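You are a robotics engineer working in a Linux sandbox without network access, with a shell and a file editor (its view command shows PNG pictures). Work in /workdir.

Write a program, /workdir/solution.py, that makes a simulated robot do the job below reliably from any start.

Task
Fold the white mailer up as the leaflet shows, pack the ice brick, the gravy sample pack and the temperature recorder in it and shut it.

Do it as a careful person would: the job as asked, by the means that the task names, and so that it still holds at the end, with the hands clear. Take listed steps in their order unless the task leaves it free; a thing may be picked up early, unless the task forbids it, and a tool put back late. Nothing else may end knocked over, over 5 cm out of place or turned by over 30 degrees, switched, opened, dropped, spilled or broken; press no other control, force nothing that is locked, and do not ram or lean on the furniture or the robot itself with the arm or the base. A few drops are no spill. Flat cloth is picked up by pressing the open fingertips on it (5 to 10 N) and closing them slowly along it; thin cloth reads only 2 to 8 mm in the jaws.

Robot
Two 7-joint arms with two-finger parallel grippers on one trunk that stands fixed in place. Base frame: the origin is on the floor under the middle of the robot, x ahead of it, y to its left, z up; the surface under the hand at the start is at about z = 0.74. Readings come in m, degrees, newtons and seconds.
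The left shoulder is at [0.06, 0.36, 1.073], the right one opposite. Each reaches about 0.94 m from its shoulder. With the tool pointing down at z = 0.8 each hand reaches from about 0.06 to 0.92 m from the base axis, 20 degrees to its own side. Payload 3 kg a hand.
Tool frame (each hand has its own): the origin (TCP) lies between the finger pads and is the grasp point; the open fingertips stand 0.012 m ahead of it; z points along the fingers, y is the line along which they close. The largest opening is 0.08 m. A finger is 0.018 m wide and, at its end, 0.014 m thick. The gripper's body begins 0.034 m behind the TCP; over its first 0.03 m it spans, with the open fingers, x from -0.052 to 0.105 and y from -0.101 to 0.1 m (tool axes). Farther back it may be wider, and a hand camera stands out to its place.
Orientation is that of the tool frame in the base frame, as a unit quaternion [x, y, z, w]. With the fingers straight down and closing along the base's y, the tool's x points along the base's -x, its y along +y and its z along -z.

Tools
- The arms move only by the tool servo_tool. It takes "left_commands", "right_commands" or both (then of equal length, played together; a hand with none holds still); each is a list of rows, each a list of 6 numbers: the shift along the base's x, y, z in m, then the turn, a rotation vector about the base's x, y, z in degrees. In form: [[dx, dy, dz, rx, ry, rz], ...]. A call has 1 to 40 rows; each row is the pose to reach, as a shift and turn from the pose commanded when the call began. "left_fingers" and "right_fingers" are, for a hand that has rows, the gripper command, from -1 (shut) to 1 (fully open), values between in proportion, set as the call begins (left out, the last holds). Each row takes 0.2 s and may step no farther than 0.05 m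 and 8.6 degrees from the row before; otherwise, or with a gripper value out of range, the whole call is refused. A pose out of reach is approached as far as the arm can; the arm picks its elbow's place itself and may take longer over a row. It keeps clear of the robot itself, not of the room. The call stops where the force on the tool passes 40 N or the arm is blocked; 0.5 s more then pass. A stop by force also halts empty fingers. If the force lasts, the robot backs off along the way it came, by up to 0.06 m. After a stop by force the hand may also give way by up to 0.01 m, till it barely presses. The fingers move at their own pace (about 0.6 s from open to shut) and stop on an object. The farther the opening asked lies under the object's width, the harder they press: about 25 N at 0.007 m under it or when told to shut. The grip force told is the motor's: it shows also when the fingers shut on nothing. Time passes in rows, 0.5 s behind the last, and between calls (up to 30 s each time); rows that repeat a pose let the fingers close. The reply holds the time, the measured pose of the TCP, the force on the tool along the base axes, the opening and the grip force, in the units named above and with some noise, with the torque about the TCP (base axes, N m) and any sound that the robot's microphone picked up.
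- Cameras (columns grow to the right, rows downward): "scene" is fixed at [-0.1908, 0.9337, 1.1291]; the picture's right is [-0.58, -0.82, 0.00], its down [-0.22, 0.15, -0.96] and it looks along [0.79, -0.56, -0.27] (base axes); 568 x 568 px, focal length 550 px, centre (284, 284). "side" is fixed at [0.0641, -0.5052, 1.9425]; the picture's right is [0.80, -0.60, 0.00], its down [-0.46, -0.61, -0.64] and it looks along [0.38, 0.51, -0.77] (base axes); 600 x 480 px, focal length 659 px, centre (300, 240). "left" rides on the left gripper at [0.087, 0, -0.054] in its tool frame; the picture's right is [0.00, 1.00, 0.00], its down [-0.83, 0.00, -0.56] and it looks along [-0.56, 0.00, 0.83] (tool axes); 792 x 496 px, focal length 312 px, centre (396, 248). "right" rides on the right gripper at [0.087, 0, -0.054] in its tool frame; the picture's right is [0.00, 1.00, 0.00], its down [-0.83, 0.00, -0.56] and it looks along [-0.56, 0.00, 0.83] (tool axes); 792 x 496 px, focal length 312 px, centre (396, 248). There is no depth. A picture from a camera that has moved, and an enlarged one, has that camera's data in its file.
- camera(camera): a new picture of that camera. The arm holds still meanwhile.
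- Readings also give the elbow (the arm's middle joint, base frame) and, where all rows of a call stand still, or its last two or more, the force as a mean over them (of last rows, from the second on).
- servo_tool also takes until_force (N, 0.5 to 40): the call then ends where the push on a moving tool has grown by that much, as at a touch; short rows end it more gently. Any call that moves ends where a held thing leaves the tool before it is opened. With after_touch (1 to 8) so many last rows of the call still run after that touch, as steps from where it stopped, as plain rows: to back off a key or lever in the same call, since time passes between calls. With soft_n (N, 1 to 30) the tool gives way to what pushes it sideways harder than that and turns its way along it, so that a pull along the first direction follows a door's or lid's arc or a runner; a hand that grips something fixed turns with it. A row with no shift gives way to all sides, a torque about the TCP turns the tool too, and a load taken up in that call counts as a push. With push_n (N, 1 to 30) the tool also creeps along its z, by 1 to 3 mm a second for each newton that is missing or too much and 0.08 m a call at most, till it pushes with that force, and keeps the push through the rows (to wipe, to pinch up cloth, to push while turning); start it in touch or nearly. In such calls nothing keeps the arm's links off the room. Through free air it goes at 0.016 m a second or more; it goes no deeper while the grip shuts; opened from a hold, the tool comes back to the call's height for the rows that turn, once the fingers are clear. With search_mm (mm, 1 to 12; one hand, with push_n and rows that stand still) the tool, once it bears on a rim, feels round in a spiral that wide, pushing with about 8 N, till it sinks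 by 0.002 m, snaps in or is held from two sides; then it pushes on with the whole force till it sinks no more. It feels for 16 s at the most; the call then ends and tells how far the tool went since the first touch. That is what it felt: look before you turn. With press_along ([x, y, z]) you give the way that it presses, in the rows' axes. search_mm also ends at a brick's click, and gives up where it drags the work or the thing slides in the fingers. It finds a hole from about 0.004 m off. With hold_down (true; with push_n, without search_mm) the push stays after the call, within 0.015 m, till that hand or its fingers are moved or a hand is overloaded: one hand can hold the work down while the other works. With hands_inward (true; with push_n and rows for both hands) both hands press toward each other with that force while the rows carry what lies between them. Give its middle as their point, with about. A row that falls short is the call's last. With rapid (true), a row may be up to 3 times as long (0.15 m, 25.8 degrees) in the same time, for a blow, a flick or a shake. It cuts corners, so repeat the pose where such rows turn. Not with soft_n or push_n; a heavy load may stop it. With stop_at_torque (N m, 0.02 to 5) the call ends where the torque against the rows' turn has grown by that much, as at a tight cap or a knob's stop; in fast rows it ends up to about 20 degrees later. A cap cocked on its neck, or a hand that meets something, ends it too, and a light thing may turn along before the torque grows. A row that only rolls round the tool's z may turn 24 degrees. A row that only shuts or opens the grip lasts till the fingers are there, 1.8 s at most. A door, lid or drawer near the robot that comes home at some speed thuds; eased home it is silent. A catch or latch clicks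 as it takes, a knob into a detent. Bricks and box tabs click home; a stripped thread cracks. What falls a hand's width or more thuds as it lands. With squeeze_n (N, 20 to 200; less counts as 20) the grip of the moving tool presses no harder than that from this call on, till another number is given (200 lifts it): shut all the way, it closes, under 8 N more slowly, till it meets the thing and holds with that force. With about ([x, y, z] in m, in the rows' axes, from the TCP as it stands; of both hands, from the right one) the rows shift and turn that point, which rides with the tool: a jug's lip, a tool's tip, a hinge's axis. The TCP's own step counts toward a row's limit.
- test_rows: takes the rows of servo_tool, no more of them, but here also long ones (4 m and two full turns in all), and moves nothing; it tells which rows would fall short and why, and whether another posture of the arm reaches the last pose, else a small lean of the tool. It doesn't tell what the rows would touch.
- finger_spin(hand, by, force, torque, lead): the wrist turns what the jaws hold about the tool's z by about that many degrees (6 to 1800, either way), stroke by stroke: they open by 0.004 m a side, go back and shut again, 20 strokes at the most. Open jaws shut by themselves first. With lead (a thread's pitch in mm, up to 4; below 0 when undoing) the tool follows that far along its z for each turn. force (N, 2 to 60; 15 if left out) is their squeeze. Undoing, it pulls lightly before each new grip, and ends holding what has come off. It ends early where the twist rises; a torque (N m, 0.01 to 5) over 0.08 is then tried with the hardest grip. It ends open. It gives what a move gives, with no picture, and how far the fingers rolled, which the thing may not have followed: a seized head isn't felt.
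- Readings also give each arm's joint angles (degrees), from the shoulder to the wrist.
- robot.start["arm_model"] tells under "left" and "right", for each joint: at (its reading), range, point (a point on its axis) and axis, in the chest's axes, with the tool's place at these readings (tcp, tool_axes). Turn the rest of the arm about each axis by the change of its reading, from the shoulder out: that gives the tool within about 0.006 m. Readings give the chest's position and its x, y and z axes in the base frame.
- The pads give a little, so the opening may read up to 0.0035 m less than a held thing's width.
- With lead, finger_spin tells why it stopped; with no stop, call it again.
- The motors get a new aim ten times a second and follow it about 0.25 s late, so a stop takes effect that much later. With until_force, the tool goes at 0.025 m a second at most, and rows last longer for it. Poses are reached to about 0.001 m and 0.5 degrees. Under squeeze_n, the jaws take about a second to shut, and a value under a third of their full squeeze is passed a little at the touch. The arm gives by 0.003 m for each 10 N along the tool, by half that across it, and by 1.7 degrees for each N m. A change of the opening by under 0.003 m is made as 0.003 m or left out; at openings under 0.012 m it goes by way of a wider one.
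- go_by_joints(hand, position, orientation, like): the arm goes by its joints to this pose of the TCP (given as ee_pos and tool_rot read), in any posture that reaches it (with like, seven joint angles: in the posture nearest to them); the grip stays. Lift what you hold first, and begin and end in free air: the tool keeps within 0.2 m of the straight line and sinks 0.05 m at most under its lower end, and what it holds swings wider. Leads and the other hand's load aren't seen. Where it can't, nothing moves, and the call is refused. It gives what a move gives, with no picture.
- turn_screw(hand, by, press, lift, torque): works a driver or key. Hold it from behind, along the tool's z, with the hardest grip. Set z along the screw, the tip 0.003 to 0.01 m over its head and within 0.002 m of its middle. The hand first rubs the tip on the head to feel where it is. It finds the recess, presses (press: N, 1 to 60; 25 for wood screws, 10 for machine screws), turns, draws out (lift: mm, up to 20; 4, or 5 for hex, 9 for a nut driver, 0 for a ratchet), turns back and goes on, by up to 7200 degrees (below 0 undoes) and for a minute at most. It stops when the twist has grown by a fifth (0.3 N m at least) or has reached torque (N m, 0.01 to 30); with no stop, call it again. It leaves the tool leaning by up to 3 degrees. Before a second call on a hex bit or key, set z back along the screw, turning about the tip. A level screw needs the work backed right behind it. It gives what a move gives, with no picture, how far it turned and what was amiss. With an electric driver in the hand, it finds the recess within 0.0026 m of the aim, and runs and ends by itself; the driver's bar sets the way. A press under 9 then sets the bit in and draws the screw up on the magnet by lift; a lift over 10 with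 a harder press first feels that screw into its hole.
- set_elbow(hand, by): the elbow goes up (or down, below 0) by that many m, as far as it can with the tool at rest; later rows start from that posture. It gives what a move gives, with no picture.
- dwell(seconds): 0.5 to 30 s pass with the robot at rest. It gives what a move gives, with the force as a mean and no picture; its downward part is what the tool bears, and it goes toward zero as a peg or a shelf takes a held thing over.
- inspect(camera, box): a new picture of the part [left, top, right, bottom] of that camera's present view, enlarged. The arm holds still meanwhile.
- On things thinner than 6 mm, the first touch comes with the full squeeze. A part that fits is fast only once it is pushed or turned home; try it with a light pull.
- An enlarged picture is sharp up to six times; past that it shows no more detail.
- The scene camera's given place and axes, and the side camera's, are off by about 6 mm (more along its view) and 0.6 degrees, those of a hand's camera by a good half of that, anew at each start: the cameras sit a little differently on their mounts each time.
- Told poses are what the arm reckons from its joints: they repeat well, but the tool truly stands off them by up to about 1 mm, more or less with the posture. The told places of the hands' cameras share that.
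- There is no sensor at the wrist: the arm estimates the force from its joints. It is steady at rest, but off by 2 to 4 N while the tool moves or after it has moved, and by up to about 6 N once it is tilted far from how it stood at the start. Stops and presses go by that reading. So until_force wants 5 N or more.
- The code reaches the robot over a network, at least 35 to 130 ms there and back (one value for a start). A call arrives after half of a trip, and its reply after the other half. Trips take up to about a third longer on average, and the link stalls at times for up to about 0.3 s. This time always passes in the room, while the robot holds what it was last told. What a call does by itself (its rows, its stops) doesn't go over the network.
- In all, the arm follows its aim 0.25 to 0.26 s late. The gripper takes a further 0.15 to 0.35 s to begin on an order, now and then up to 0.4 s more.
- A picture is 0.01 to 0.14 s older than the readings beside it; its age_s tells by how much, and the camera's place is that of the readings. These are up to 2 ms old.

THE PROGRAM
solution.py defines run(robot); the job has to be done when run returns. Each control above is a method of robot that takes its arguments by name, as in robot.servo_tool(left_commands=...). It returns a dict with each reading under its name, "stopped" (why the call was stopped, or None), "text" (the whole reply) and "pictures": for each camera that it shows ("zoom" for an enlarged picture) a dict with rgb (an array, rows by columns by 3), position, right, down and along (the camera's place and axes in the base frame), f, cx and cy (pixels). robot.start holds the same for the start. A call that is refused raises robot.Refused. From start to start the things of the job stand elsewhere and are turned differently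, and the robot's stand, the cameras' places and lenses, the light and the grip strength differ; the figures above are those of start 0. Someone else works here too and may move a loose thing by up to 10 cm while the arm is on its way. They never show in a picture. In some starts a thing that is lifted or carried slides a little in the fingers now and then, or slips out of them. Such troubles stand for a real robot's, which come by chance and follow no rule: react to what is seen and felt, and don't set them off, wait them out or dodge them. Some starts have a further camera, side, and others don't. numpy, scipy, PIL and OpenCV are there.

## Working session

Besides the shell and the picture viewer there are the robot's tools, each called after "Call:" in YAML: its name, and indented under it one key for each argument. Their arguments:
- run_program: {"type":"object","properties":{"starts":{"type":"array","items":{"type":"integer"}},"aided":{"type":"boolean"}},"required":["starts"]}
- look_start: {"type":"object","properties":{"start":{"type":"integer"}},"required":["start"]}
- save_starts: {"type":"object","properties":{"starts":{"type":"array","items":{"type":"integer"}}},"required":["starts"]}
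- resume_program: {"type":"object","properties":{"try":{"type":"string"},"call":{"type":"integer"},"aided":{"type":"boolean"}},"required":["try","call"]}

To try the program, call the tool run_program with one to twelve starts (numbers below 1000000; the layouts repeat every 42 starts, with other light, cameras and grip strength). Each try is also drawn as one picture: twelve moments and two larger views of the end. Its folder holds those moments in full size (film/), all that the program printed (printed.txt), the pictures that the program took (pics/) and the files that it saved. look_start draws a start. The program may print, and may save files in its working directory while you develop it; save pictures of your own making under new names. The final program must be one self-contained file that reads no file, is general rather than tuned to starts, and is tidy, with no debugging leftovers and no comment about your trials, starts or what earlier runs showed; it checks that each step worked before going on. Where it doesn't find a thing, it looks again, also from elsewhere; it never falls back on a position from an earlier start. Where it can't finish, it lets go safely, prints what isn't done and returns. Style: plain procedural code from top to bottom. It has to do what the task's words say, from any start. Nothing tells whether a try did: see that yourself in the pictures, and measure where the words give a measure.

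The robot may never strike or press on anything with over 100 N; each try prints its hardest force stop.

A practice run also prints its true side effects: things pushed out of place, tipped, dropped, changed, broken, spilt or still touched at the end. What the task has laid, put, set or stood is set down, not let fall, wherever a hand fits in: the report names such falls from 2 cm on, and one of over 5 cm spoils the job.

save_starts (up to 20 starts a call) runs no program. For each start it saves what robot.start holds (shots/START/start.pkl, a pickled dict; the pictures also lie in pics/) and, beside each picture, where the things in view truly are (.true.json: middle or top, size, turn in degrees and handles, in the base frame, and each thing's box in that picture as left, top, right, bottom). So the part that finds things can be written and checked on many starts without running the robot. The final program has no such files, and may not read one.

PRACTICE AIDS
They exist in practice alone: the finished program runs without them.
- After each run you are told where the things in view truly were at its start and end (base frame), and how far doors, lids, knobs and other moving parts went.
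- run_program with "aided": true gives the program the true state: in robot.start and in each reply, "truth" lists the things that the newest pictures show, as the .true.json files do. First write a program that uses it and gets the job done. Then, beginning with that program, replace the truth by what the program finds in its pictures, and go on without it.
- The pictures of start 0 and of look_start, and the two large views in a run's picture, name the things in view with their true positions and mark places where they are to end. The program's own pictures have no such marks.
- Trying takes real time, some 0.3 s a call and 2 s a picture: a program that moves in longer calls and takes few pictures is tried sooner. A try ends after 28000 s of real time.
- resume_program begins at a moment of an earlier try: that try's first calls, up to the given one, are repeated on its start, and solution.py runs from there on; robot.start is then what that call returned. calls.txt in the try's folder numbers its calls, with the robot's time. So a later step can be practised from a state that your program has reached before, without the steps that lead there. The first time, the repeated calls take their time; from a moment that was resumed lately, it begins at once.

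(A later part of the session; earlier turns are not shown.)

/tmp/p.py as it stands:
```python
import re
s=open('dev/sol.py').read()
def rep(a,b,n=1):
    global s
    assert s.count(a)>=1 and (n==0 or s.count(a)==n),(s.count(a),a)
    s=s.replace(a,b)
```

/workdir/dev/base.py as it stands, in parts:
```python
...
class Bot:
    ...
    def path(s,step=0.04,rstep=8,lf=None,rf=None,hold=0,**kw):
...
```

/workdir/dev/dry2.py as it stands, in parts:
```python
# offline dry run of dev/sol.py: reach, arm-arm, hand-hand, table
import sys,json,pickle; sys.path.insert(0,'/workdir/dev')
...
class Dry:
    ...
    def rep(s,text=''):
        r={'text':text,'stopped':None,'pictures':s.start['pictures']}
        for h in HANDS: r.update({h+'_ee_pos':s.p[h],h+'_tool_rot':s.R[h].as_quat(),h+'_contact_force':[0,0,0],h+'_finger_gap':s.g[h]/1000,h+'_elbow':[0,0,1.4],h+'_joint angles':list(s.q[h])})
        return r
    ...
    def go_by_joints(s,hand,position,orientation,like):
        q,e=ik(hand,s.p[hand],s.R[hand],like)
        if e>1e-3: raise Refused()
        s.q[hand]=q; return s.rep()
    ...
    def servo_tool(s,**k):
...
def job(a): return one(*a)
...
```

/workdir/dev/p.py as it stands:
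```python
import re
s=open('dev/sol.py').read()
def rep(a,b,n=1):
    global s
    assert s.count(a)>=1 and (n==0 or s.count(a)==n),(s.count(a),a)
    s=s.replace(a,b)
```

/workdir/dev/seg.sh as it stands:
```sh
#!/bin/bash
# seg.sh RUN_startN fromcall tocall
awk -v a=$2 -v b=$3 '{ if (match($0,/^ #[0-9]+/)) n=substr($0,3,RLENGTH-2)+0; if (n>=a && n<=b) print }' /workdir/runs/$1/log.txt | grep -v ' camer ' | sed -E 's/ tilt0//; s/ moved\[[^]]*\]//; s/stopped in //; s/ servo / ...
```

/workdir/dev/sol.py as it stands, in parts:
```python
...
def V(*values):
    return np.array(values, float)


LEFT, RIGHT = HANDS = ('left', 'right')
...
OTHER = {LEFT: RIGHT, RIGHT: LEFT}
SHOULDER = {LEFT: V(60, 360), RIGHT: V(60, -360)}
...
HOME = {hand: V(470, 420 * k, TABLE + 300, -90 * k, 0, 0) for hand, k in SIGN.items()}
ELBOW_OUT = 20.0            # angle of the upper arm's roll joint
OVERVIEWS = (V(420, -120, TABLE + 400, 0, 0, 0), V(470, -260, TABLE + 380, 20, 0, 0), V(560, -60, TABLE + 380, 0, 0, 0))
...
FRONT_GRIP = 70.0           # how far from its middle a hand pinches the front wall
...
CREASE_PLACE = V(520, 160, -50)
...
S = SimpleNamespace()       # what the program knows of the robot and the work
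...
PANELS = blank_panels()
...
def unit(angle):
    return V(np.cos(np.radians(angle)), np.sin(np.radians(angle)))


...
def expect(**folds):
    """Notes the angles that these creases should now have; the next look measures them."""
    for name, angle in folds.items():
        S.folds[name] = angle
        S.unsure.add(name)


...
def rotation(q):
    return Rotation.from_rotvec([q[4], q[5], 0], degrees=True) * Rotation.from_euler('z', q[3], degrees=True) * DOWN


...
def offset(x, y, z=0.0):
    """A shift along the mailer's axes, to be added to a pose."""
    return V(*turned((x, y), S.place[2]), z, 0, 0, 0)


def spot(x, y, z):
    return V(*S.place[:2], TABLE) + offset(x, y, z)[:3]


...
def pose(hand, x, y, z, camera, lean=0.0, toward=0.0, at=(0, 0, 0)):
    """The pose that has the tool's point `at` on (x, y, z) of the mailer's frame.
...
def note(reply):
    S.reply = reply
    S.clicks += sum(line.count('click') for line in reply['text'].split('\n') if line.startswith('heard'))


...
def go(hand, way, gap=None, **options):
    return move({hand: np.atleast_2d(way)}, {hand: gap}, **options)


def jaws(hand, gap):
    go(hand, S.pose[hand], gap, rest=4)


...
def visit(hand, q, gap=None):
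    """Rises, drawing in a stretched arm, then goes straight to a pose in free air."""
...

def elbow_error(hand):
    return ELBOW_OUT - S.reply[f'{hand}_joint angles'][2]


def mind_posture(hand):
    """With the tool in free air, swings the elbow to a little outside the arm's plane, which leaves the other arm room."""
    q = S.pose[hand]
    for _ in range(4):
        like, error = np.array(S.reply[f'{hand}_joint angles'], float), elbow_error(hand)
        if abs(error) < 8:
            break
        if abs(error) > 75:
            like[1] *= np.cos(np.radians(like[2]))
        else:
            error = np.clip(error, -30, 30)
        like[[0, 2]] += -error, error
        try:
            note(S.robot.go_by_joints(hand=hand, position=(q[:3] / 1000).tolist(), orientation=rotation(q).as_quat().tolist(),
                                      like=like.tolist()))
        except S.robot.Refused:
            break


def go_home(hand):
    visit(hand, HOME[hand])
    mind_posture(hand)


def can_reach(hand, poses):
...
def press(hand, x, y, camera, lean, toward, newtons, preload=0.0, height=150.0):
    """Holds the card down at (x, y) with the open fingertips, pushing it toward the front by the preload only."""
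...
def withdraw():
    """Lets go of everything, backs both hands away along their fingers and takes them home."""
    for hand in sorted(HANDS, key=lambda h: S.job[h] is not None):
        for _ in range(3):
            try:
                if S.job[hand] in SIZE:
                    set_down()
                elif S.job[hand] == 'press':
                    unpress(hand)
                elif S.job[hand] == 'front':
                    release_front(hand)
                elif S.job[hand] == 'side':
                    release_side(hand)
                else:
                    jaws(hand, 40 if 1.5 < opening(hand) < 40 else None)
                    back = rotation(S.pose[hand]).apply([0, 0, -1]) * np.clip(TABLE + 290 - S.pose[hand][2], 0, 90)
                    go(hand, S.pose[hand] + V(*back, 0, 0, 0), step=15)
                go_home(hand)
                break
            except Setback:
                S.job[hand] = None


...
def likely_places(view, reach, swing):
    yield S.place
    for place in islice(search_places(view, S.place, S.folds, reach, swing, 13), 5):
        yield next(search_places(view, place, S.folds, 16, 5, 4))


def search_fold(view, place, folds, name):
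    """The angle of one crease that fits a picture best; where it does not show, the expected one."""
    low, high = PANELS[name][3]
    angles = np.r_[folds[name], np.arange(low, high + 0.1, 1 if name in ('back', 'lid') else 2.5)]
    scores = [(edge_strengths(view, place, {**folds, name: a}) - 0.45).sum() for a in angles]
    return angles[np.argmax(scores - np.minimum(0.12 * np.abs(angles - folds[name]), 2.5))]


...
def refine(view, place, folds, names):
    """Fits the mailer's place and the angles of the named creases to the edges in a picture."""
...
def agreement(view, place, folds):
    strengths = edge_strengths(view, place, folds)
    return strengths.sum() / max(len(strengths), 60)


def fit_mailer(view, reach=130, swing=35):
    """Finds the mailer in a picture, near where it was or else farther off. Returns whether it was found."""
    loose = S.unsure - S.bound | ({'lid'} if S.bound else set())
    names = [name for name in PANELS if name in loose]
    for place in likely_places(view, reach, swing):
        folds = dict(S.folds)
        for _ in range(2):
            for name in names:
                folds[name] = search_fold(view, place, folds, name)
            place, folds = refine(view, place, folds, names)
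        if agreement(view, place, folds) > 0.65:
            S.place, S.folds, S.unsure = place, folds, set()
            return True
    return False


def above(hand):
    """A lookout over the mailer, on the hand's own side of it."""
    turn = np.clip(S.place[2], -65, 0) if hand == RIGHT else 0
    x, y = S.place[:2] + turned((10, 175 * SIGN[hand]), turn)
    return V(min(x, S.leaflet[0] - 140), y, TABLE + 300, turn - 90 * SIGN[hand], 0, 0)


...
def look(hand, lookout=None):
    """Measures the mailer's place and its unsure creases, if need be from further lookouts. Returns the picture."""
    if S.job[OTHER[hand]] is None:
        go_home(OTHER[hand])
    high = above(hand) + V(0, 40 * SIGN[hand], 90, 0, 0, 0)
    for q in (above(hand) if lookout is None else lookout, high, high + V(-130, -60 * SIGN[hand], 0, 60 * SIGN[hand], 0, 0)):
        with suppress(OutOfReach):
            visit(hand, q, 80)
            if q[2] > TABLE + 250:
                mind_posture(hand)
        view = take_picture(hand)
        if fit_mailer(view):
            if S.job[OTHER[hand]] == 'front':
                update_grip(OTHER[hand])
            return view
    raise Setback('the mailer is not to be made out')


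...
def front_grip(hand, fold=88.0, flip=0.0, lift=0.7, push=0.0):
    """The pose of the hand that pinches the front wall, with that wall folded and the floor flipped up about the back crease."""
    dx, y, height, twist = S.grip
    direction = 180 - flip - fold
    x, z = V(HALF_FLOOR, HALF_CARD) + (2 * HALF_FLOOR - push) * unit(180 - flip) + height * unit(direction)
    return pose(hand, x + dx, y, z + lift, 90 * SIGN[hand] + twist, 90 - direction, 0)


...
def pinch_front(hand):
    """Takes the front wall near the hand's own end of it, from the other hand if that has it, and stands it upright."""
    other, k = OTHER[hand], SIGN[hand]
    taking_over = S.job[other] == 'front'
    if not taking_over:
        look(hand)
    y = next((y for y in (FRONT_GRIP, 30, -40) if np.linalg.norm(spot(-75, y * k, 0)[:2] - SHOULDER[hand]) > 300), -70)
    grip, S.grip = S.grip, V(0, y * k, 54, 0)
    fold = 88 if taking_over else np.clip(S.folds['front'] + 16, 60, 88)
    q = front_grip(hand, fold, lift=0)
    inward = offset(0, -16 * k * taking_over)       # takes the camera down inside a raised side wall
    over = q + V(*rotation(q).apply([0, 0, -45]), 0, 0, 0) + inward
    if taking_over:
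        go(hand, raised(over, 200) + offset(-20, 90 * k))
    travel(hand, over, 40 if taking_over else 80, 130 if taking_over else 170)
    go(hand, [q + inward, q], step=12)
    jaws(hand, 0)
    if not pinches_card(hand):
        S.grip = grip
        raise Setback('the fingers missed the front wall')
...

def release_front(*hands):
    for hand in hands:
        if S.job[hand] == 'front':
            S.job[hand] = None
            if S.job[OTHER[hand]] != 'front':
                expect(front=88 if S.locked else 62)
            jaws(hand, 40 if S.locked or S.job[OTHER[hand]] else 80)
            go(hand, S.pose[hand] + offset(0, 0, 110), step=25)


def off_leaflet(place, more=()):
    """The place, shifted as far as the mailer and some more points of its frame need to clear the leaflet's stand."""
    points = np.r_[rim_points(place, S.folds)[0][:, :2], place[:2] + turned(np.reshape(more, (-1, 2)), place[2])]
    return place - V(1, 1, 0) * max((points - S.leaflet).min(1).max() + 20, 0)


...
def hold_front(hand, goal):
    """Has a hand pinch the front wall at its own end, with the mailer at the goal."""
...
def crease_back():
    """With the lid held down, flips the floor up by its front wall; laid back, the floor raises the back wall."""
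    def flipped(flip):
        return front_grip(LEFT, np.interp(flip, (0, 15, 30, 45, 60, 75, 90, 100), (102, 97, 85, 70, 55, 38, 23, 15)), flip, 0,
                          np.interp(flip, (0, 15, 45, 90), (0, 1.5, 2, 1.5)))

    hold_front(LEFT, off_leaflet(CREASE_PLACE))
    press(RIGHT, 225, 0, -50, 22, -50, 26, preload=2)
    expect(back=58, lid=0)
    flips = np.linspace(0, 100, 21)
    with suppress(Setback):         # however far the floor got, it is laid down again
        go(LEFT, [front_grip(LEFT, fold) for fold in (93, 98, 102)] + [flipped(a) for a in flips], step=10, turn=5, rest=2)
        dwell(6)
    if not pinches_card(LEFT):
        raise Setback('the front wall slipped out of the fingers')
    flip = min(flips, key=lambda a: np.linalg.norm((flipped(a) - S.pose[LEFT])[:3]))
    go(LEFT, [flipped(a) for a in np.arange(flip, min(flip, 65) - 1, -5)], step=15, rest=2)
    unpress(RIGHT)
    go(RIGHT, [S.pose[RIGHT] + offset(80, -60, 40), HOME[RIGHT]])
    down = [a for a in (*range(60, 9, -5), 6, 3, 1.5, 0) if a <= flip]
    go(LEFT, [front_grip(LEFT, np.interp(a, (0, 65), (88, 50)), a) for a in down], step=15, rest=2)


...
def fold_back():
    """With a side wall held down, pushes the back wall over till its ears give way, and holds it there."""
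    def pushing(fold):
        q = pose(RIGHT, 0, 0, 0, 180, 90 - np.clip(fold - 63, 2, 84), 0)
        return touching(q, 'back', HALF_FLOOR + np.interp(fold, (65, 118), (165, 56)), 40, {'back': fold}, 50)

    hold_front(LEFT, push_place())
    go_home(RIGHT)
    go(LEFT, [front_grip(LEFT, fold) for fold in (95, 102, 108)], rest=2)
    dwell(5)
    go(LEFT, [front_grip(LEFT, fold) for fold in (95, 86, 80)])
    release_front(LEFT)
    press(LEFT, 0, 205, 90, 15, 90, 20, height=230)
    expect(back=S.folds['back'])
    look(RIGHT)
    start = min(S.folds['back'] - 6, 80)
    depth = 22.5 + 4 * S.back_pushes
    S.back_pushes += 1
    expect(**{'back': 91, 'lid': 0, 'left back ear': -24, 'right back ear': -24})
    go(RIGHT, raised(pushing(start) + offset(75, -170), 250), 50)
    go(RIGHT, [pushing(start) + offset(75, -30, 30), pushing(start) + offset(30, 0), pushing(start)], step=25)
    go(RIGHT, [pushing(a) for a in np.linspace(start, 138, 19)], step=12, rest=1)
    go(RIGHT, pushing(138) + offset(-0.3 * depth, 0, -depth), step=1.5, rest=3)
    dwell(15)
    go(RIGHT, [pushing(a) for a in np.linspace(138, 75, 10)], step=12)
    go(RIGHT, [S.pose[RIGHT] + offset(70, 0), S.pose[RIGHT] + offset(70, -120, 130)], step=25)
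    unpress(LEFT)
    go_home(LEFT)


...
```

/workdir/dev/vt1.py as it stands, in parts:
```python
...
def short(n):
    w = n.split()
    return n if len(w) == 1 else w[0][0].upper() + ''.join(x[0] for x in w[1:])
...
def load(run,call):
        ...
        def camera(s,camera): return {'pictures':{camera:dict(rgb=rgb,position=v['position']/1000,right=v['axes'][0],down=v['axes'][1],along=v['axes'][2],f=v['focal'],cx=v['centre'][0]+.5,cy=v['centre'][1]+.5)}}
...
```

Call:
resume_program:
  try: "078_start13"
  call: 311
  aided: true

```text
start 13: the program ran to its end; ended at 841 s after 51 calls; force stops 0; side effects: none; picture: runs/082_start13/film.png
truly, at the start (base frame, m): white mailer middle [0.509, 0.205, 0.741], turned -91.0 degrees; ice brick middle [0.441, -0.219, 0.748], turned 154.0 degrees; white mailer inside top [0.513, 0.205, 0.743], turned -91.0 degrees; gravy sample pack middle [0.604, -0.243, 0.748], turned 106.0 degrees; temperature recorder middle [0.697, -0.028, 0.748], turned -155.0 degrees; white mailer left back ear middle [0.604, 0.324, 0.741], turned to 0.0 degrees (shut 90.0, open 0.0); white mailer left outer wall middle [0.512, 0.338, 0.741], turned to -0.0 degrees (shut 90.0, open 0.0); white mailer left wall top middle [0.512, 0.376, 0.741], turned to 0.0 degrees (shut 90.0, open 0.0); white mailer left lid wing middle [0.697, 0.314, 0.741], turned to 0.0 degrees (shut 90.0, open 0.0); white mailer left inner wall middle [0.513, 0.413, 0.741], turned to 0.0 degrees (shut 90.0, open 0.0); white mailer back wall middle [0.603, 0.203, 0.741], turned to -0.0 degrees (shut 90.0, open 0.0); white mailer lid middle [0.695, 0.201, 0.741], turned to -0.0 degrees (shut 90.0, open 0.0); white mailer right inner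 wall middle [0.505, -0.003, 0.741], turned to 0.0 degrees (shut 90.0, open 0.0); white mailer left front ear middle [0.419, 0.328, 0.741], turned to -0.0 degrees (shut 90.0, open 0.0); white mailer right wall top middle [0.506, 0.034, 0.741], turned to 0.0 degrees (shut 90.0, open 0.0); white mailer front wall middle [0.416, 0.207, 0.741], turned to 0.0 degrees (shut 90.0, open 0.0)
truly, at the end (base frame, m): white mailer middle [0.563, 0.086, 0.741], turned -90.0 degrees; ice brick middle [0.397, -0.25, 0.748], turned -180.0 degrees; white mailer inside top [0.567, 0.086, 0.743], turned -90.0 degrees; gravy sample pack middle [0.579, -0.25, 0.748], turned 0.0 degrees; temperature recorder middle [0.72, -0.25, 0.748], turned 180.0 degrees; white mailer right inner wall middle [0.562, -0.005, 0.777], turned to 91.0 degrees (shut 90.0, open 0.0); white mailer right wall top middle [0.562, -0.009, 0.811], turned to 88.4 degrees (shut 90.0, open 0.0); white mailer front wall middle [0.504, 0.087, 0.776], turned to 89.9 degrees (shut 90.0, open 0.0); white mailer right outer wall middle [0.562, -0.012, 0.776], turned to 89.6 degrees (shut 90.0, open 0.0); white mailer right back ear middle [0.595, -0.009, 0.775], turned to 89.5 degrees (shut 90.0, open 0.0); white mailer back wall middle [0.622, 0.086, 0.776], turned to 89.9 degrees (shut 90.0, open 0.0); white mailer right lid wing middle [0.621, -0.027, 0.868], turned to 0.8 degrees (shut 90.0, open 0.0); white mailer lid middle [0.622, 0.086, 0.868], turned to -0.3 degrees (shut 90.0, open 0.0); white mailer left front ear middle [0.531, 0.182, 0.775], turned to 89.5 degrees (shut 90.0, open 0.0); white mailer left inner wall middle [0.563, 0.178, 0.777], turned to 90.6 degrees (shut 90.0, open 0.0); white mailer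 left wall top middle [0.563, 0.182, 0.811], turned to 88.8 degrees (shut 90.0, open 0.0)
truly, parts that move: white mailer left back ear turns from 90 (shut) to 0 (open) degrees: 0 at the start, 0 to 0 on the way, 0 at the end; white mailer left outer wall turns from 90 (shut) to 0 (open) degrees: -0 at the start, -0 to -0 on the way, -0 at the end; white mailer left wall top turns from 90 (shut) to 0 (open) degrees: 0 at the start, 0 to 88.8 on the way, 88.8 at the end; white mailer left lid wing turns from 90 (shut) to 0 (open) degrees: 0 at the start, 0 to 0 on the way, 0 at the end; white mailer left inner wall turns from 90 (shut) to 0 (open) degrees: 0 at the start, 0 to 90.6 on the way, 90.6 at the end; white mailer back wall turns from 90 (shut) to 0 (open) degrees: -0 at the start, -0 to 89.9 on the way, 89.9 at the end; white mailer lid turns from 90 (shut) to 0 (open) degrees: -0 at the start, -0.4 to 0.8 on the way, -0.3 at the end; white mailer right inner wall turns from 90 (shut) to 0 (open) degrees: 0 at the start, 0 to 91 on the way, 91 at the end
```

```bash
cd /workdir && grep -v -E 'work|next' runs/082_start13/log.txt
```

```text
open [487, 10, 794] 16.2  [554, 81, 742] -90.0 0
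down [487, 10, 794] 16.3  [554, 81, 741] -90.0 0
x+ [491, 10, 789] 16.2  [553, 80, 741] -91.0 0
up [491, 10, 793] 16.2  [553, 80, 741] -91.0 0
x+ [495, 10, 793] 16.2  [553, 80, 741] -91.0 0
y- [495, 5, 794] 16.2  [553, 80, 741] -91.0 0
x+ [499, 6, 793] 16.2  [553, 80, 741] -91.0 0
ry+ [498, 5, 795] 16.2  [553, 80, 741] -91.0 0
ry0 [499, 6, 794] 16.2  [554, 80, 741] -90.0 0
x+ [503, 6, 794] 16.2  [556, 81, 741] -90.0 0
shut [503, 6, 794] 2.5  [564, 81, 743] -90.0 1
open [503, 6, 793] 23.5  [563, 81, 741] -90.0 0
shut [503, 7, 794] 2.6  [564, 81, 743] -90.0 1
open [503, 7, 794] 23.6  [563, 81, 741] -90.0 0
shut [503, 9, 794] 2.6  [564, 81, 743] -90.0 1
open [503, 10, 794] 23.6  [564, 81, 741] -90.0 0
shut [503, 11, 793] 2.5  [563, 81, 742] -90.0 0
open [503, 11, 793] 24.4  [573, 82, 742] -90.0 0
shut [503, 13, 794] 2.4  [564, 83, 744] -90.0 2
open [503, 13, 794] 24.3  [572, 84, 742] -90.0 1
shut [503, 15, 794] 2.4  [564, 86, 744] -90.0 2
open [503, 15, 794] 24.4  [573, 86, 741] -91.0 0
shut [503, 18, 794] 2.4  [564, 86, 743] -90.0 2
open [503, 18, 794] 24.3  [565, 86, 741] -90.0 0
shut [503, 20, 795] 2.6  [564, 86, 743] -90.0 2
open [503, 20, 795] 23.6  [563, 86, 741] -90.0 0
```

```bash
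cd /workdir && cat > solution.py <<'E'
import numpy as np
def run(robot):
    L=open('log.txt','w'); rng=np.random.default_rng(1); st={}
    def mv(d,n=2,rest=1,**k):
        d=np.array(list(d)+[0]*(6-len(d)),float)*[.001,.001,.001,1,1,1]
        r=robot.servo_tool(right_commands=[list(d*(i+1)/n) for i in range(n)]+[list(d)]*rest,**k)
        x=[x for x in r.get('truth',[]) if x['name']=='white mailer'][0]
        st.update(box=np.array(x['centre'])*1000,p=np.array(r['right_ee_pos'])*1000,g=1000*r['right_finger_gap'],f=r['right_grip_force'],stop=r['stopped'],tilt=x['tilt'])
        if r['stopped']: print('  stop',r['stopped'][:60],file=L)
        return st['box'][0]
    robot.camera(camera='right')
    mv([0],rest=3,right_fingers=-0.6); mv([0,0,-4]); mv([0,0,0],rest=3,right_fingers=0)
    for i in range(44):
        k={} if i<22 else dict(squeeze_n=22)
        z=793+rng.uniform(-4,3); y=rng.uniform(-71,-62)
        mv(st['box']*[1,1,0]+[-59.5-1.5,y,z]-st['p'])
        mv([0],rest=4,right_fingers=-1,**k)
        mv([0,0,3]); a=mv([0,0,-3]); g,f,t=st['g'],st['f'],st['tilt']
        b=mv([0],rest=2,right_fingers=-0.6)
        o=f'{i} y{y:.0f} z{z-740:.1f} g{g:.1f}/{f:.0f} t{t} moved{b-a:.0f} g{st["g"]:.1f}'
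        if b-a>3.5:
            b=mv([0,0,-4]); c=mv([0],rest=2,right_fingers=-0.3); o+=f' CLING after down moved{c-b:.0f}'
            if c-b>3:
                b=mv([0,10,0]); c=mv([0],rest=2,right_fingers=0); o+=f' after slide moved{c-b:.0f}'
        print(o,file=L); L.flush()
        mv([0],rest=2,right_fingers=0)
        if st['box'][0]>575: mv([-45,0,0],n=5)
E
```

```text
(no output)
```

Call:
resume_program:
  try: "078_start13"
  call: 311
  aided: true

```text
start 13: the program ran to its end; ended at 1204 s after 284 calls; force stops 0; side effects: none; picture: runs/083_start13/film.png
truly, at the start (base frame, m): white mailer middle [0.509, 0.205, 0.741], turned -91.0 degrees; ice brick middle [0.441, -0.219, 0.748], turned 154.0 degrees; white mailer inside top [0.513, 0.205, 0.743], turned -91.0 degrees; gravy sample pack middle [0.604, -0.243, 0.748], turned 106.0 degrees; temperature recorder middle [0.697, -0.028, 0.748], turned -155.0 degrees; white mailer left back ear middle [0.604, 0.324, 0.741], turned to 0.0 degrees (shut 90.0, open 0.0); white mailer left outer wall middle [0.512, 0.338, 0.741], turned to -0.0 degrees (shut 90.0, open 0.0); white mailer left wall top middle [0.512, 0.376, 0.741], turned to 0.0 degrees (shut 90.0, open 0.0); white mailer left lid wing middle [0.697, 0.314, 0.741], turned to 0.0 degrees (shut 90.0, open 0.0); white mailer left inner wall middle [0.513, 0.413, 0.741], turned to 0.0 degrees (shut 90.0, open 0.0); white mailer back wall middle [0.603, 0.203, 0.741], turned to -0.0 degrees (shut 90.0, open 0.0); white mailer lid middle [0.695, 0.201, 0.741], turned to -0.0 degrees (shut 90.0, open 0.0); white mailer right inner wall middle [0.505, -0.003, 0.741], turned to 0.0 degrees (shut 90.0, open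 0.0); white mailer left front ear middle [0.419, 0.328, 0.741], turned to -0.0 degrees (shut 90.0, open 0.0); white mailer right wall top middle [0.506, 0.034, 0.741], turned to 0.0 degrees (shut 90.0, open 0.0); white mailer front wall middle [0.416, 0.207, 0.741], turned to 0.0 degrees (shut 90.0, open 0.0)
truly, at the end (base frame, m): white mailer middle [0.573, 0.092, 0.741], turned -90.0 degrees; ice brick middle [0.397, -0.25, 0.748], turned -180.0 degrees; white mailer inside top [0.577, 0.092, 0.743], turned -90.0 degrees; gravy sample pack middle [0.579, -0.25, 0.748], turned 0.0 degrees; temperature recorder middle [0.72, -0.25, 0.748], turned 180.0 degrees; white mailer right inner wall middle [0.572, 0.001, 0.777], turned to 91.4 degrees (shut 90.0, open 0.0); white mailer right wall top middle [0.572, -0.003, 0.811], turned to 88.0 degrees (shut 90.0, open 0.0); white mailer front wall middle [0.514, 0.092, 0.776], turned to 90.5 degrees (shut 90.0, open 0.0); white mailer right outer wall middle [0.572, -0.007, 0.776], turned to 89.6 degrees (shut 90.0, open 0.0); white mailer right back ear middle [0.605, -0.003, 0.775], turned to 89.5 degrees (shut 90.0, open 0.0); white mailer back wall middle [0.632, 0.092, 0.776], turned to 90.0 degrees (shut 90.0, open 0.0); white mailer right lid wing middle [0.631, -0.021, 0.868], turned to 0.6 degrees (shut 90.0, open 0.0); white mailer lid middle [0.632, 0.092, 0.868], turned to 0.2 degrees (shut 90.0, open 0.0); white mailer left inner wall middle [0.573, 0.183, 0.777], turned to 90.9 degrees (shut 90.0, open 0.0); white mailer left wall top middle [0.574, 0.187, 0.811], turned to 88.5 degrees (shut 90.0, open 0.0); white mailer left outer wall middle [0.574, 0.191, 0.776], turned to 89.6 degrees (shut 90.0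, open 0.0)
truly, parts that move: white mailer left back ear turns from 90 (shut) to 0 (open) degrees: 0 at the start, 0 to 0 on the way, 0 at the end; white mailer left outer wall turns from 90 (shut) to 0 (open) degrees: -0 at the start, -0 to 89.6 on the way, 89.6 at the end; white mailer left wall top turns from 90 (shut) to 0 (open) degrees: 0 at the start, 0 to 88.5 on the way, 88.5 at the end; white mailer left lid wing turns from 90 (shut) to 0 (open) degrees: 0 at the start, 0 to 0 on the way, 0 at the end; white mailer left inner wall turns from 90 (shut) to 0 (open) degrees: 0 at the start, 0 to 90.9 on the way, 90.9 at the end; white mailer back wall turns from 90 (shut) to 0 (open) degrees: -0 at the start, -0 to 90.1 on the way, 90 at the end; white mailer lid turns from 90 (shut) to 0 (open) degrees: -0 at the start, -0.3 to 0.8 on the way, 0.2 at the end; white mailer right inner wall turns from 90 (shut) to 0 (open) degrees: 0 at the start, 0 to 91.4 on the way, 91.4 at the end
```

```bash
cd /workdir && cat runs/083_start13/log.txt
```

```text
0 y-62 z52.6 g2.5/44 t1 moved-2 g15.6
1 y-62 z50.0 g2.5/44 t2 moved0 g15.5
2 y-67 z51.2 g2.5/44 t1 moved-1 g15.6
3 y-67 z54.8 g2.6/44 t1 moved-1 g15.6
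4 y-71 z52.8 g2.5/44 t1 moved0 g15.5
5 y-66 z54.3 g2.2/44 t1 moved6 g16.2 CLING after down moved6 after slide moved5
6 y-64 z51.3 g2.5/44 t2 moved-1 g15.5
7 y-67 z51.1 g2.5/44 t2 moved-1 g15.6
8 y-67 z49.9 g2.6/44 t1 moved-1 g15.6
9 y-69 z50.4 g2.5/44 t1 moved-1 g15.5
10 y-68 z54.3 g2.6/44 t1 moved0 g15.6
11 y-62 z52.4 g2.5/44 t1 moved-1 g15.5
12 y-64 z55.7 g2.6/44 t1 moved-1 g15.6
13 y-69 z52.8 g2.5/44 t1 moved-1 g15.5
14 y-62 z50.1 g2.6/44 t1 moved0 g15.6
15 y-70 z52.6 g2.6/44 t1 moved0 g15.6
16 y-64 z53.4 g2.4/44 t1 moved0 g16.4
17 y-63 z53.3 g2.5/43 t1 moved-1 g15.6
18 y-66 z49.3 g2.5/43 t1 moved-1 g15.6
19 y-70 z52.2 g2.5/44 t1 moved1 g15.6
20 y-63 z53.5 g2.4/44 t1 moved1 g16.4
21 y-69 z53.2 g2.6/44 t1 moved-1 g15.6
22 y-66 z54.9 g2.6/22 t1 moved-1 g15.6
23 y-64 z52.6 g2.7/22 t1 moved-1 g15.7
24 y-64 z50.0 g2.7/22 t1 moved0 g15.7
25 y-64 z53.8 g2.7/22 t1 moved-1 g15.7
26 y-64 z50.3 g2.7/23 t1 moved0 g15.7
27 y-70 z50.3 g2.7/23 t1 moved0 g15.7
28 y-63 z55.0 g2.8/23 t1 moved0 g15.8
29 y-67 z55.1 g2.6/23 t1 moved4 g15.6 CLING after down moved0
30 y-71 z50.9 g2.7/22 t1 moved-1 g15.7
31 y-65 z53.5 g2.4/22 t0 moved6 g16.4 CLING after down moved5 after slide moved5
32 y-68 z54.8 g2.7/23 t1 moved-1 g15.7
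33 y-65 z50.5 g2.7/23 t1 moved-1 g15.7
34 y-62 z54.6 g2.8/22 t1 moved-1 g15.8
35 y-67 z50.1 g2.7/23 t1 moved-1 g15.7
36 y-67 z55.3 g2.6/22 t1 moved5 g15.6 CLING after down moved0
37 y-71 z53.1 g2.5/22 t1 moved0 g15.5
38 y-63 z53.7 g2.7/22 t1 moved-1 g15.7
39 y-63 z54.8 g2.8/23 t1 moved0 g15.8
40 y-69 z53.6 g2.7/23 t1 moved1 g15.7
41 y-69 z54.4 g2.8/23 t1 moved-1 g15.8
42 y-70 z54.8 g2.6/23 t0 moved6 g15.6 CLING after down moved0
43 y-70 z54.8 g2.6/22 t1 moved7 g15.6 CLING after down moved0
```

```bash
cd /workdir; for s in 2 3 5 6 8 9 11 13 14 15 16; do echo -n "$s: "; grep -E 'pinch_front:9(5|6)[0-9]|release_front:972' runs/078_start$s/log.txt | grep -E 'pinch_front:(95[0-9]|96[0-9])|972' | sed -E 's/.*(pinch_front|release_front):([0-9]+)[^ ]* ([lr])[0-9]+ m\[[^ ]+ [^ ]+ ([0-9.]+) ?\].*/\3\2=\4/' | tr '\n' ' '; echo; done | cut -c1-420; sed -n 948,964p dev/sol_078.py
```

```text
2: l958=58.6 l959=58.6 l961=58.7 l972=58. l958=58.3 l959=58.2 l961=59.4 l956=58.6 l956=168.4 l957=300.1 r958=54.4 r959=52.9 r961=53. r956=53.8 r956=163.2 r957=299.9 l958=55.6 l959=54.2 l961=54.4 l956=54.9 l956=164.6 l957=300.2 r958=55.2 r959=55. r961=55.6 r972=63.2 r958=55.2 r959=55.2 r961=55.2 r972=55.8 
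3: l958=59.7 l959=59.7 l961=59.7 l972=59.8 l958=57.5 l959=57.5 l961=58.6 l956=58.4 l956=168.3 l957=299.8 r958=55.3 r959=53.3 r961=53.3 r956=54.4 r956=164. r957=299.8 l958=55.5 l959=54.5 l961=54.6 l956=55. l956=164.7 l957=299.8 r958=55.1 r959=55.1 r961=55.6 r972=55.7 
5: l958=58. l959=58. l961=58.8 l972=58.8 l958=59.6 l959=59.7 l961=60.4 l972=59.9 l958=55.5 l959=53.8 l961=55.1 l972=53.9 l958=55. l959=53.4 l961=53.5 l972=53.5 
6: l958=59.3 l959=59.3 l961=59.9 l972=59.2 l958=58.9 l959=59.1 l961=60. l956=60.3 l956=169.7 l957=299.7 r958=55.6 r959=53.5 r961=54.4 r956=54.4 r956=163.7 r957=299.4 l958=55.9 l959=54.6 l961=55.2 l956=55.7 l956=165. l957=300.3 r958=55.1 r959=54.2 r961=54.7 r972=55. 
8: l958=59.2 l959=59.2 l961=59.3 l972=60. l958=59.2 l959=59.2 l961=60. l972=59. l958=57.9 l959=57.9 l961=58.2 l956=59.1 l956=168.4 l957=299.9 r958=55.4 r959=54.1 r961=54.2 r956=54.4 r956=164.8 r957=299.8 l958=55.7 l959=54.5 l961=55.3 l956=55.1 l956=164.9 l957=300.3 r958=55.2 r959=53.7 r961=53.7 r972=54.2 
9: l958=58.5 l959=58.5 l961=58.4 l972=57.7 l958=58. l959=58. l961=58.1 l956=58.3 l956=168.9 l957=299.8 r958=55.1 r959=52.8 r961=52.8 r956=53.2 r956=163.7 r957=300.2 l958=56.1 l959=55. l961=56.1 l956=55.6 l956=166.3 l957=300. r958=54.9 r959=52.8 r961=52.8 r972=53.5 
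11: l958=59.4 l959=59.2 l961=59.3 l972=59.3 l958=57.5 l959=57.4 l961=57.5 l956=58.5 l956=167.9 l957=299.6 r958=55.6 r959=54. r961=54. r956=54.8 r956=164.9 r957=299.8 l958=55.7 l959=54.4 l961=54.5 l956=54.9 l956=164.5 l957=299.9 r958=55. r959=54.5 r961=54.6 r972=55. 
13: l958=59.4 l959=59.4 l961=59.6 l972=59.9 l958=58.2 l959=58.2 l961=59. l956=59.1 l956=168.5 l957=299.6 r958=55.4 r959=53.8 r961=53.9 r956=54.1 r956=164.9 r957=299.6 l958=56.5 l959=55.7 l961=56.6 l956=56.2 l956=166. l957=300.2 r958=54.9 r959=53.3 r961=53.3 r972=53.7 
14: l958=59.6 l959=59.6 l961=60.5 l972=59.6 l958=58. l959=57.9 l961=58. l956=58.9 l956=168.2 l957=299.7 r958=55.4 r959=53.5 r961=54.5 r956=53.7 r956=163.8 r957=299.8 l958=55.7 l959=54.7 l961=55.3 l956=54.9 l956=164.9 l957=299.7 r958=55.3 r959=53.5 r961=53.4 r972=53.8 r958=55.2 r959=55.1 r961=55.1 r972=55.7 
15: l958=58.1 l959=58.1 l961=58.9 l972=57.8 l958=58.6 l959=58.5 l961=59.6 l956=59.5 l956=169. l957=300.2 r958=54.8 r959=53.3 r961=53.4 r956=53.8 r956=164.4 r957=299.8 l958=55.7 l959=54.7 l961=55.4 l956=56. l956=165.5 l957=300.1 r958=54.7 r959=53.4 r961=53.4 r972=54. 
16: l958=59. l959=58.9 l961=59.8 l972=59.1 l958=57.1 l959=57.1 l961=58.4 l956=58.2 l956=167.2 l957=300.1 r958=55.5 r959=53.8 r961=53.8 r956=53.9 r956=164.4 r957=299.7 l958=55.9 l959=54.9 l961=55.5 l956=55.5 l956=165.9 l957=300.2 r958=55.3 r959=53.3 r961=54. r972=54.1 
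    go(hand, [q + inward, q], step=12)
    jaws(hand, 0)
    if not pinches_card(hand):
        S.grip = grip
        raise Setback('the fingers missed the front wall')
    S.job[hand] = 'front'
    S.grip[2] += measured(hand)[2] - q[2]
    if taking_over:
        release_front(other)
        go_home(other)
    go(hand, front_grip(hand, lift=0), step=4)
    go(hand, front_grip(hand, lift=-2), step=0.7, rest=3)
    S.grip[2] = measured(hand)[2] - TABLE - HALF_CARD
    go(hand, front_grip(hand))
    S.folds['front'] = 88
    S.unsure = S.unsure - {'front'} | {'back'}
```

```bash
cd /workdir && python3 - <<'E'
exec(open('/workdir/dev/p.py').read())
# pinch height, release
rep("""    y = next((y for y in (FRONT_GRIP, 30, -40) if np.linalg.norm(spot(-75, y * k, 0)[:2] - SHOULDER[hand]) > 300), -70)
    grip, S.grip = S.grip, V(0, y * k, 54, 0)
    fold = 88 if taking_over else np.clip(S.folds['front'] + 16, 60, 88)
""","""    fold = 88 if taking_over else np.clip(S.folds['front'] + 16, 60, 88)
    # A wall that leans more than the hand is caught farther from its crease.
    grip, S.grip = S.grip, V(0, FRONT_GRIP * k, 58.5 - 0.28 * (fold - S.folds['front']), 0)
""")
rep("""def release_front(*hands):
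    for hand in hands:
        if S.job[hand] == 'front':
            S.job[hand] = None
            if S.job[OTHER[hand]] != 'front':
                expect(front=88 if S.locked else 62)
            jaws(hand, 40 if S.locked or S.job[OTHER[hand]] else 80)
            go(hand, S.pose[hand] + offset(0, 0, 110), step=25)
""","""def release_front(*hands):
    \"\"\"Lets go of the front wall. A dip toward the crease wipes off card that clings to a pad.\"\"\"
    for hand in hands:
        if S.job[hand] == 'front':
            S.job[hand] = None
            jaws(hand, 40 if S.locked or S.job[OTHER[hand]] else 80)
            if S.job[OTHER[hand]] != 'front':
                expect(front=88 if S.locked else 62)
                go(hand, S.pose[hand] + V(*rotation(S.pose[hand]).apply([0, 0, 8]), 0, 0, 0), step=2, rest=2)
            go(hand, S.pose[hand] + offset(0, 0, 110), step=25)
""")
rep("""    go(LEFT, [front_grip(LEFT, fold) for fold in (95, 86, 80)])
""","""    go(LEFT, [front_grip(LEFT, fold) for fold in (95, 86, 78, 72)])
""")
rep("""    hold_front(LEFT, off_leaflet(CREASE_PLACE))
    press(RIGHT, 225""","""    if np.linalg.norm(spot(-75, FRONT_GRIP, 0)[:2] - SHOULDER[LEFT]) < 410:       # too near for the left wrist
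        hold_front(RIGHT, off_leaflet(CREASE_PLACE))
        release_front(RIGHT)
    hold_front(LEFT, off_leaflet(CREASE_PLACE))
    press(RIGHT, 225""")
# joints fallback
rep("""        try:
            note(S.robot.go_by_joints(hand=hand, position=(q[:3] / 1000).tolist(), orientation=rotation(q).as_quat().tolist(),
                                      like=like.tolist()))
        except S.robot.Refused:
            break


def go_home(hand):
    visit(hand, HOME[hand])
    mind_posture(hand)
""","""        if not go_by_joints(hand, S.pose[hand], like):
            break


def go_home(hand):
    try:
        visit(hand, HOME[hand])
    except OutOfReach:
        if not go_by_joints(hand, HOME[hand], HOME_JOINTS):
            raise
    mind_posture(hand)
""")
rep("""def elbow_error(hand):""","""def go_by_joints(hand, q, like):
    try:
        note(S.robot.go_by_joints(hand=hand, position=(q[:3] / 1000).tolist(), orientation=rotation(q).as_quat().tolist(),
                                  like=like.tolist()))
    except S.robot.Refused:
        return False
    S.pose[hand] = q
    return True


def elbow_error(hand):""")
rep("""    q = S.pose[hand]
    for _ in range(4):
        like, error""","""    for _ in range(4):
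        like, error""")
rep("""ELBOW_OUT = 20.0 ""","""HOME_JOINTS = V(-22, -22, 14, 146, 6, 55, -103)
ELBOW_OUT = 20.0 """)
open('dev/sol.py','w').write(s)
E
W=200 dev/seg.sh 078_start1 0 2000 | awk '/^== 3/,/^== 4/' | head -24; sed -n 1,200p dev/dry2.py | head -60
```

```text
== 3 crease_back () after call 71 t=157.2
 #72 161s go_home:357 r14 m[163.9 -600. 300.1] F[-1.3 -0.5 0.4] g79.9/0 j[-2,-21,-6,146,-3,55,-96]
 #73 162s go_by mind_posture:350 r [-22, -22, 14, 146, 6, 55, -103] e[0. -0.4 -0.5] 
 #74 164s look:648 l4 m[-27. 173.4 300.4] F[1.2 0.2 -0.1] g79.9/0 j[-17,-28,14,150,8,57,-99]
V l ok a0.99/297 0s at[434.5 201.1 -11.9] err[-0.5 1.1 0.1]
 #76 168s pinch_front:947 l13 m[-80.4 70.5 98.9] F[0.5 0.9 0. ] g79.9/0 j[-27,-2,58,170,68,-2,-139]
 #77 169s pinch_front:948 l5 m[-71.1 70.6 54.7] F[-0.5 -0.1 0.2] g79.9/0 j[-32,23,57,166,62,-24,-143]
 #78 171s pinch_front:949 l5 m[-70.1 70.3 57.8] F[-0.6 1.9 10.2] g2.5/40 j[-32,22,58,166,62,-24,-143]
 #79 173s pinch_front:958 l3 m[-65.5 73.7 58.9] F[-4.3 -0.1 8.9] g2.5/40 j[-18,20,46,154,102,-17,-181] STOP row 3 (left hand): passed its limit at 40 N
WITHDRAW Setback('row 3 (left hand): passed its limit at 40 N
 #80 174s withdraw:413 r5 m[163.1 -600.5 299.6] F[-0.8 -1.1 -1.3] g79.9/0 j[-22,-22,14,146,6,55,-103]
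 #81 175s withdraw:415 r1 m[163.1 -600.6 299.6] F[-0.8 -1.3 -1.3] g79.9/0 j[-22,-22,14,146,6,55,-103]
 #82 176s go_home:357 r3 m[162.3 -599.6 301.1] F[-0.4 -1.2 -0.4] g79.9/0 j[-22,-22,14,146,6,56,-103]
 #83 179s release_front:972 l5 m[-65.3 73. 58.1] F[0.1 0.6 -0.7] g79.9/0 j[-17,20,45,154,101,-17,-180]
 #84 180s release_front:973 l5 m[-65.4 73.6 139.7] F[1.1 -0.4 -0.9] g79.9/0 j[-58,24,85,149,125,-33,-209] !! left hand out of reach, row 4 (row 4: joint 6, 7 at its end (1 is at the shoulder); short b
 #85 182s withdraw:413 l5 m[-65.2 73. 139.7] F[0.2 -0.9 -0.8] g79.9/0 j[-58,24,85,149,124,-33,-209]
 #86 182s withdraw:415 l6 m[-67.8 71.9 144.9] F[-0.4 0.2 -0.4] g79.9/0 j[-61,23,88,149,125,-32,-209] !! left hand out of reach, row 1 (row 1: joint 6, 7 at its end (1 is at the shoulder); short by 0.0
 #87 184s withdraw:413 l5 m[-67.7 72. 144.9] F[0. 0.4 -0.7] g79.9/0 j[-61,23,88,149,125,-32,-209]
 #88 185s withdraw:415 l6 m[-69.2 71. 150.5] F[0.2 0. 0. ] g79.9/0 j[-64,22,92,150,126,-32,-209] !! left hand out of reach, row 1 (row 1: joint 6, 7 at its end (1 is at the shoulder); short by 0.01 m 
 #89 186s go_home:357 l10 m[-69.8 70.7 152.5] F[0.2 -0.7 -0.9] g79.9/0 j[-64,23,93,150,126,-33,-209] !! left hand out of reach, row 1 (row 1: joint 6, 7 at its end (1 is at the shoulder); short by 0.0
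 #90 187s go_home:357 l7 m[-69.7 72.1 153.5] F[-1.2 -1.6 0.4] g79.9/0 j[-65,23,93,150,126,-33,-209] !! left hand out of reach, row 1 (row 1: joint 6, 7 at its end (1 is at the shoulder); short by 0.03
WITHDRAW OutOfReach('the left hand cannot get there')
 #91 188s withdraw:413 l5 m[-69.7 72.1 153.5] F[-1.1 -1.6 0.3] g79.9/0 j[-65,23,93,150,126,-33,-209]
 #92 189s withdraw:415 l6 m[-71.5 72.1 158.1] F[-1.7 -0.8 -0.7] g79.9/0 j[-68,22,96,150,127,-33,-209] !! left hand out of reach, row 1 (row 1: joint 6, 7 at its end (1 is at the shoulder); short by 0.
# offline dry run of dev/sol.py: reach, arm-arm, hand-hand, table
import sys,json,pickle; sys.path.insert(0,'/workdir/dev')
import numpy as np
from dry import parts,samples,handhand,armarm,Refused,sdf
from kin import fk,ik
from scipy.spatial.transform import Rotation as Rot
import sol
from sol import S,V,HANDS,LEFT,RIGHT,SIZE,wrap
np.set_printoptions(precision=0,suppress=True,linewidth=200)
def where():
    f=sys._getframe(2); o=[]
    while f and f.f_code.co_name not in('achieve','run'):
        if f.f_code.co_name not in('move','go','note','jaws','visit','travel','dwell','<genexpr>'): o.append(f'{f.f_code.co_name}:{f.f_lineno}')
        f=f.f_back
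    return '<'.join(o)
CP={}
def cardpts():
    import cv2
    axes,orig=sol.panel_frames(S.place,S.folds); o={}
    for i,(n,(*_,poly)) in enumerate(sol.PANELS.items()):
        if n not in CP:
            poly=np.array(poly,float); e=[a+(b-a)*t for a,b in zip(poly,np.roll(poly,1,0)) for t in np.linspace(0,1,int(np.linalg.norm(a-b)/8)+2)]
            g=[(x,y) for x in np.arange(poly[:,0].min(),poly[:,0].max(),12) for y in np.arange(poly[:,1].min(),poly[:,1].max(),12) if cv2.pointPolygonTest(poly.astype(np.float32),(x,y),False)>0]
            CP[n]=np.c_[np.array(e+g),np.zeros(len(e)+len(g))]
        o[n]=CP[n]@axes[i].T+orig[i]
    return o
class Dry:
    Refused=Refused
    def __init__(s,n):
        s.start=st=pickle.load(open(f'/workdir/shots/{n}/start.pkl','rb'))
        s.q={h:np.array(st[h+'_joint angles']) for h in HANDS}; s.p={h:np.array(st[h+'_ee_pos']) for h in HANDS}; s.R={h:Rot.from_quat(st[h+'_tool_rot']) for h in HANDS}; s.g={h:80 for h in HANDS}
        s.T={}
        for c in('scene','left','right'):
            for t in json.load(open(f'/workdir/shots/{n}/pics/000_{c}.true.json'))['things']: s.T[t['name']]=t
        s.n=0; s.t=0; s.REP={}
    def rep(s,text=''):
        r={'text':text,'stopped':None,'pictures':s.start['pictures']}
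        for h in HANDS: r.update({h+'_ee_pos':s.p[h],h+'_tool_rot':s.R[h].as_quat(),h+'_contact_force':[0,0,0],h+'_finger_gap':s.g[h]/1000,h+'_elbow':[0,0,1.4],h+'_joint angles':list(s.q[h])})
        return r
    def dwell(s,seconds): s.t+=seconds; return s.rep()
    def set_elbow(s,hand,by):
        for _ in range(12):
            q=s.q[hand].copy(); d=np.clip(q[2]-(0 if abs(q[2])<90 else 160*np.sign(q[2])),-8,8); q[2]-=d; q[0]+=d*.7
            q,e=ik(hand,s.p[hand],s.R[hand],q,iters=30)
            if e<1e-3: s.q[hand]=q
        return s.rep()
    def go_by_joints(s,hand,position,orientation,like):
        q,e=ik(hand,s.p[hand],s.R[hand],like)
        if e>1e-3: raise Refused()
        s.q[hand]=q; return s.rep()
    def hand(s,h): return (s.p[h]*1000,s.R[h].as_matrix(),s.g[h])
    def test_rows(s,**k):
        h=[h for h in HANDS if h+'_commands' in k][0]; q=s.q[h]; p,R=s.p[h],s.R[h]; bad=False
        for r in k[h+'_commands']:
            p1,R1=s.p[h]+r[:3],Rot.from_rotvec(r[3:],degrees=True)*s.R[h]; d=(R1*R.inv()).as_rotvec()
            for t in np.linspace(0,1,7)[1:]: q,e=ik(h,p+(p1-p)*t,Rot.from_rotvec(d*t)*R,q,iters=30)
            bad|=e>1e-3; p,R=p1,R1
        return {'text':'would fall short' if bad else 'ok'}
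    def servo_tool(s,**k):
        s.n+=1; hs=[h for h in HANDS if h+'_commands' in k]; p0=dict(s.p); R0=dict(s.R); W={}; w=where()
```

```bash
cd /workdir && python3 - <<'E'
exec(open('/workdir/dev/p.py').read())
rep("""                    go(hand, S.pose[hand] + V(*back, 0, 0, 0), step=15)
                go_home(hand)""","""                    with suppress(OutOfReach):
                        go(hand, S.pose[hand] + V(*back, 0, 0, 0), step=15)
                go_home(hand)""")
a=s.index("def fit_mailer("); b=s.index("def above(")
s=s[:a]+'''def fit_mailer(view, reach=130, swing=35):
    """Finds the mailer in a picture, near where it was or else farther off. Returns whether it was found."""
    names = [name for name in PANELS if name in S.unsure - S.bound or (name == 'lid' and S.bound)]
    best = SimpleNamespace(score=0.0, place=np.inf)
    for place in likely_places(view, reach, swing):
        place, folds = refine(view, place, S.folds, [])
        for _ in range(2):
            for name in names:
                folds[name] = search_fold(view, place, folds, name)
            place, folds = refine(view, place, folds, names)
        score, found_twice = agreement(view, place, folds), np.abs(place - best.place).max() < 5
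        if score > best.score:
            best = SimpleNamespace(score=score, place=place, folds=folds)
        if best.score > (0.58 if found_twice else 0.85):
            break
    if best.score > 0.58:
        S.place, S.folds, S.unsure = best.place, best.folds, set()
    return best.score > 0.58


'''+s[b:]
open('dev/sol.py','w').write(s)
E
cat > dev/vreg.py <<'E'
# regression of fit_mailer over saved views: vreg.py RUNGLOB SHIFT EVERY [PART NPARTS]
exec(open('/workdir/dev/vt1.py').read())
cv2.setNumThreads(1)
runs=sorted(glob.glob('/workdir/runs/'+sys.argv[1])); shift=float(sys.argv[2]); every=int(sys.argv[3]); part,parts=map(int,sys.argv[4:6])
rng=np.random.default_rng(part); i=0
for d in runs[part::parts]:
    for f in sorted(glob.glob(d+'/views/*_mailer.pkl')):
        i+=1
        if i%every: continue
        call=int(os.path.basename(f)[:4])
        try: view,place,folds,b,j=load(os.path.basename(d),call)
        except Exception as e: continue
        if place is None or b['truth']['white mailer']['tilt']>4 or b['args']: continue
        if np.abs(place-S.place).max()>60: continue
        names=set(S.unsure)-S.bound
        S.place=S.place+V(*(shift*unit(rng.uniform(0,360))),rng.uniform(-1,1)*shift/6)
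        t=time.time(); ok=sol.fit_mailer(view); e=S.place-place
        fe={short(n):(round(S.folds[n]),round(folds[n])) for n in (names|{'lid'}) if n in folds and abs(S.folds[n]-folds[n])>6}
        print(os.path.basename(d),call,b['where'].split('<')[-1],'ok' if ok else 'FAIL','BIG' if ok and np.abs(e).max()>4 else '',f'a{agreement(view,S.place,S.folds):.2f} {time.time()-t:.0f}s',e,fe or '',flush=True)
E
export OMP_NUM_THREADS=1 OPENBLAS_NUM_THREADS=1; (python3 dev/vreg.py '078_*' 14 1 0 2 > /tmp/r0.txt 2>&1 &); timeout 560 python3 dev/vreg.py '078_*' 14 1 1 2 > /tmp/r1.txt 2>&1; wc -l /tmp/r0.txt /tmp/r1.txt; cat /tmp/r0.txt /tmp/r1.txt | grep -E 'FAIL|BIG|\{' | cut -c1-150 | head -70
```

```text
  156 /tmp/r0.txt
  156 /tmp/r1.txt
  312 total
078_start5 188 look:652 ok  a0.69 12s [-0.4 -1.7  0.1] {'lid': (-23, -34)}
078_start5 190 look:652 ok  a0.68 12s [-0.9 -2.1  0.1] {'lid': (0, -34)}
078_start5 196 look:652 ok BIG a0.69 1s [-0.7 -4.1 -1.8] 
078_start5 243 look:652 ok  a0.81 17s [1.  1.7 0.4] {'back': (87, 68), 'lid': (0, -53)}
078_start5 248 look:652 ok  a0.85 1s [ 1.6 -2.  -0.7] {'lid': (1, -53)}
078_start5 264 look:652 ok  a0.71 3s [-0.4  1.7  0.6] {'lid': (1, -52)}
078_start5 282 look:652 ok  a0.80 4s [0.4 1.  0.4] {'back': (96, 63), 'lid': (1, -50)}
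078_start8 388 look:652 ok BIG a0.69 5s [ 1.3  4.4 -2.1] 
078_start14 317 look:652 ok  a0.87 4s [-0.7 -1.   0.6] {'Li': (59, 109), 'Lt': (15, 69)}
078_start16 506 look:652 ok  a0.92 3s [ 0.   2.3 -0.2] {'Rw': (72, 94)}
078_start16 524 look:652 ok  a0.93 4s [ 0.5  2.1 -0.5] {'tuck': (80, 88)}
```

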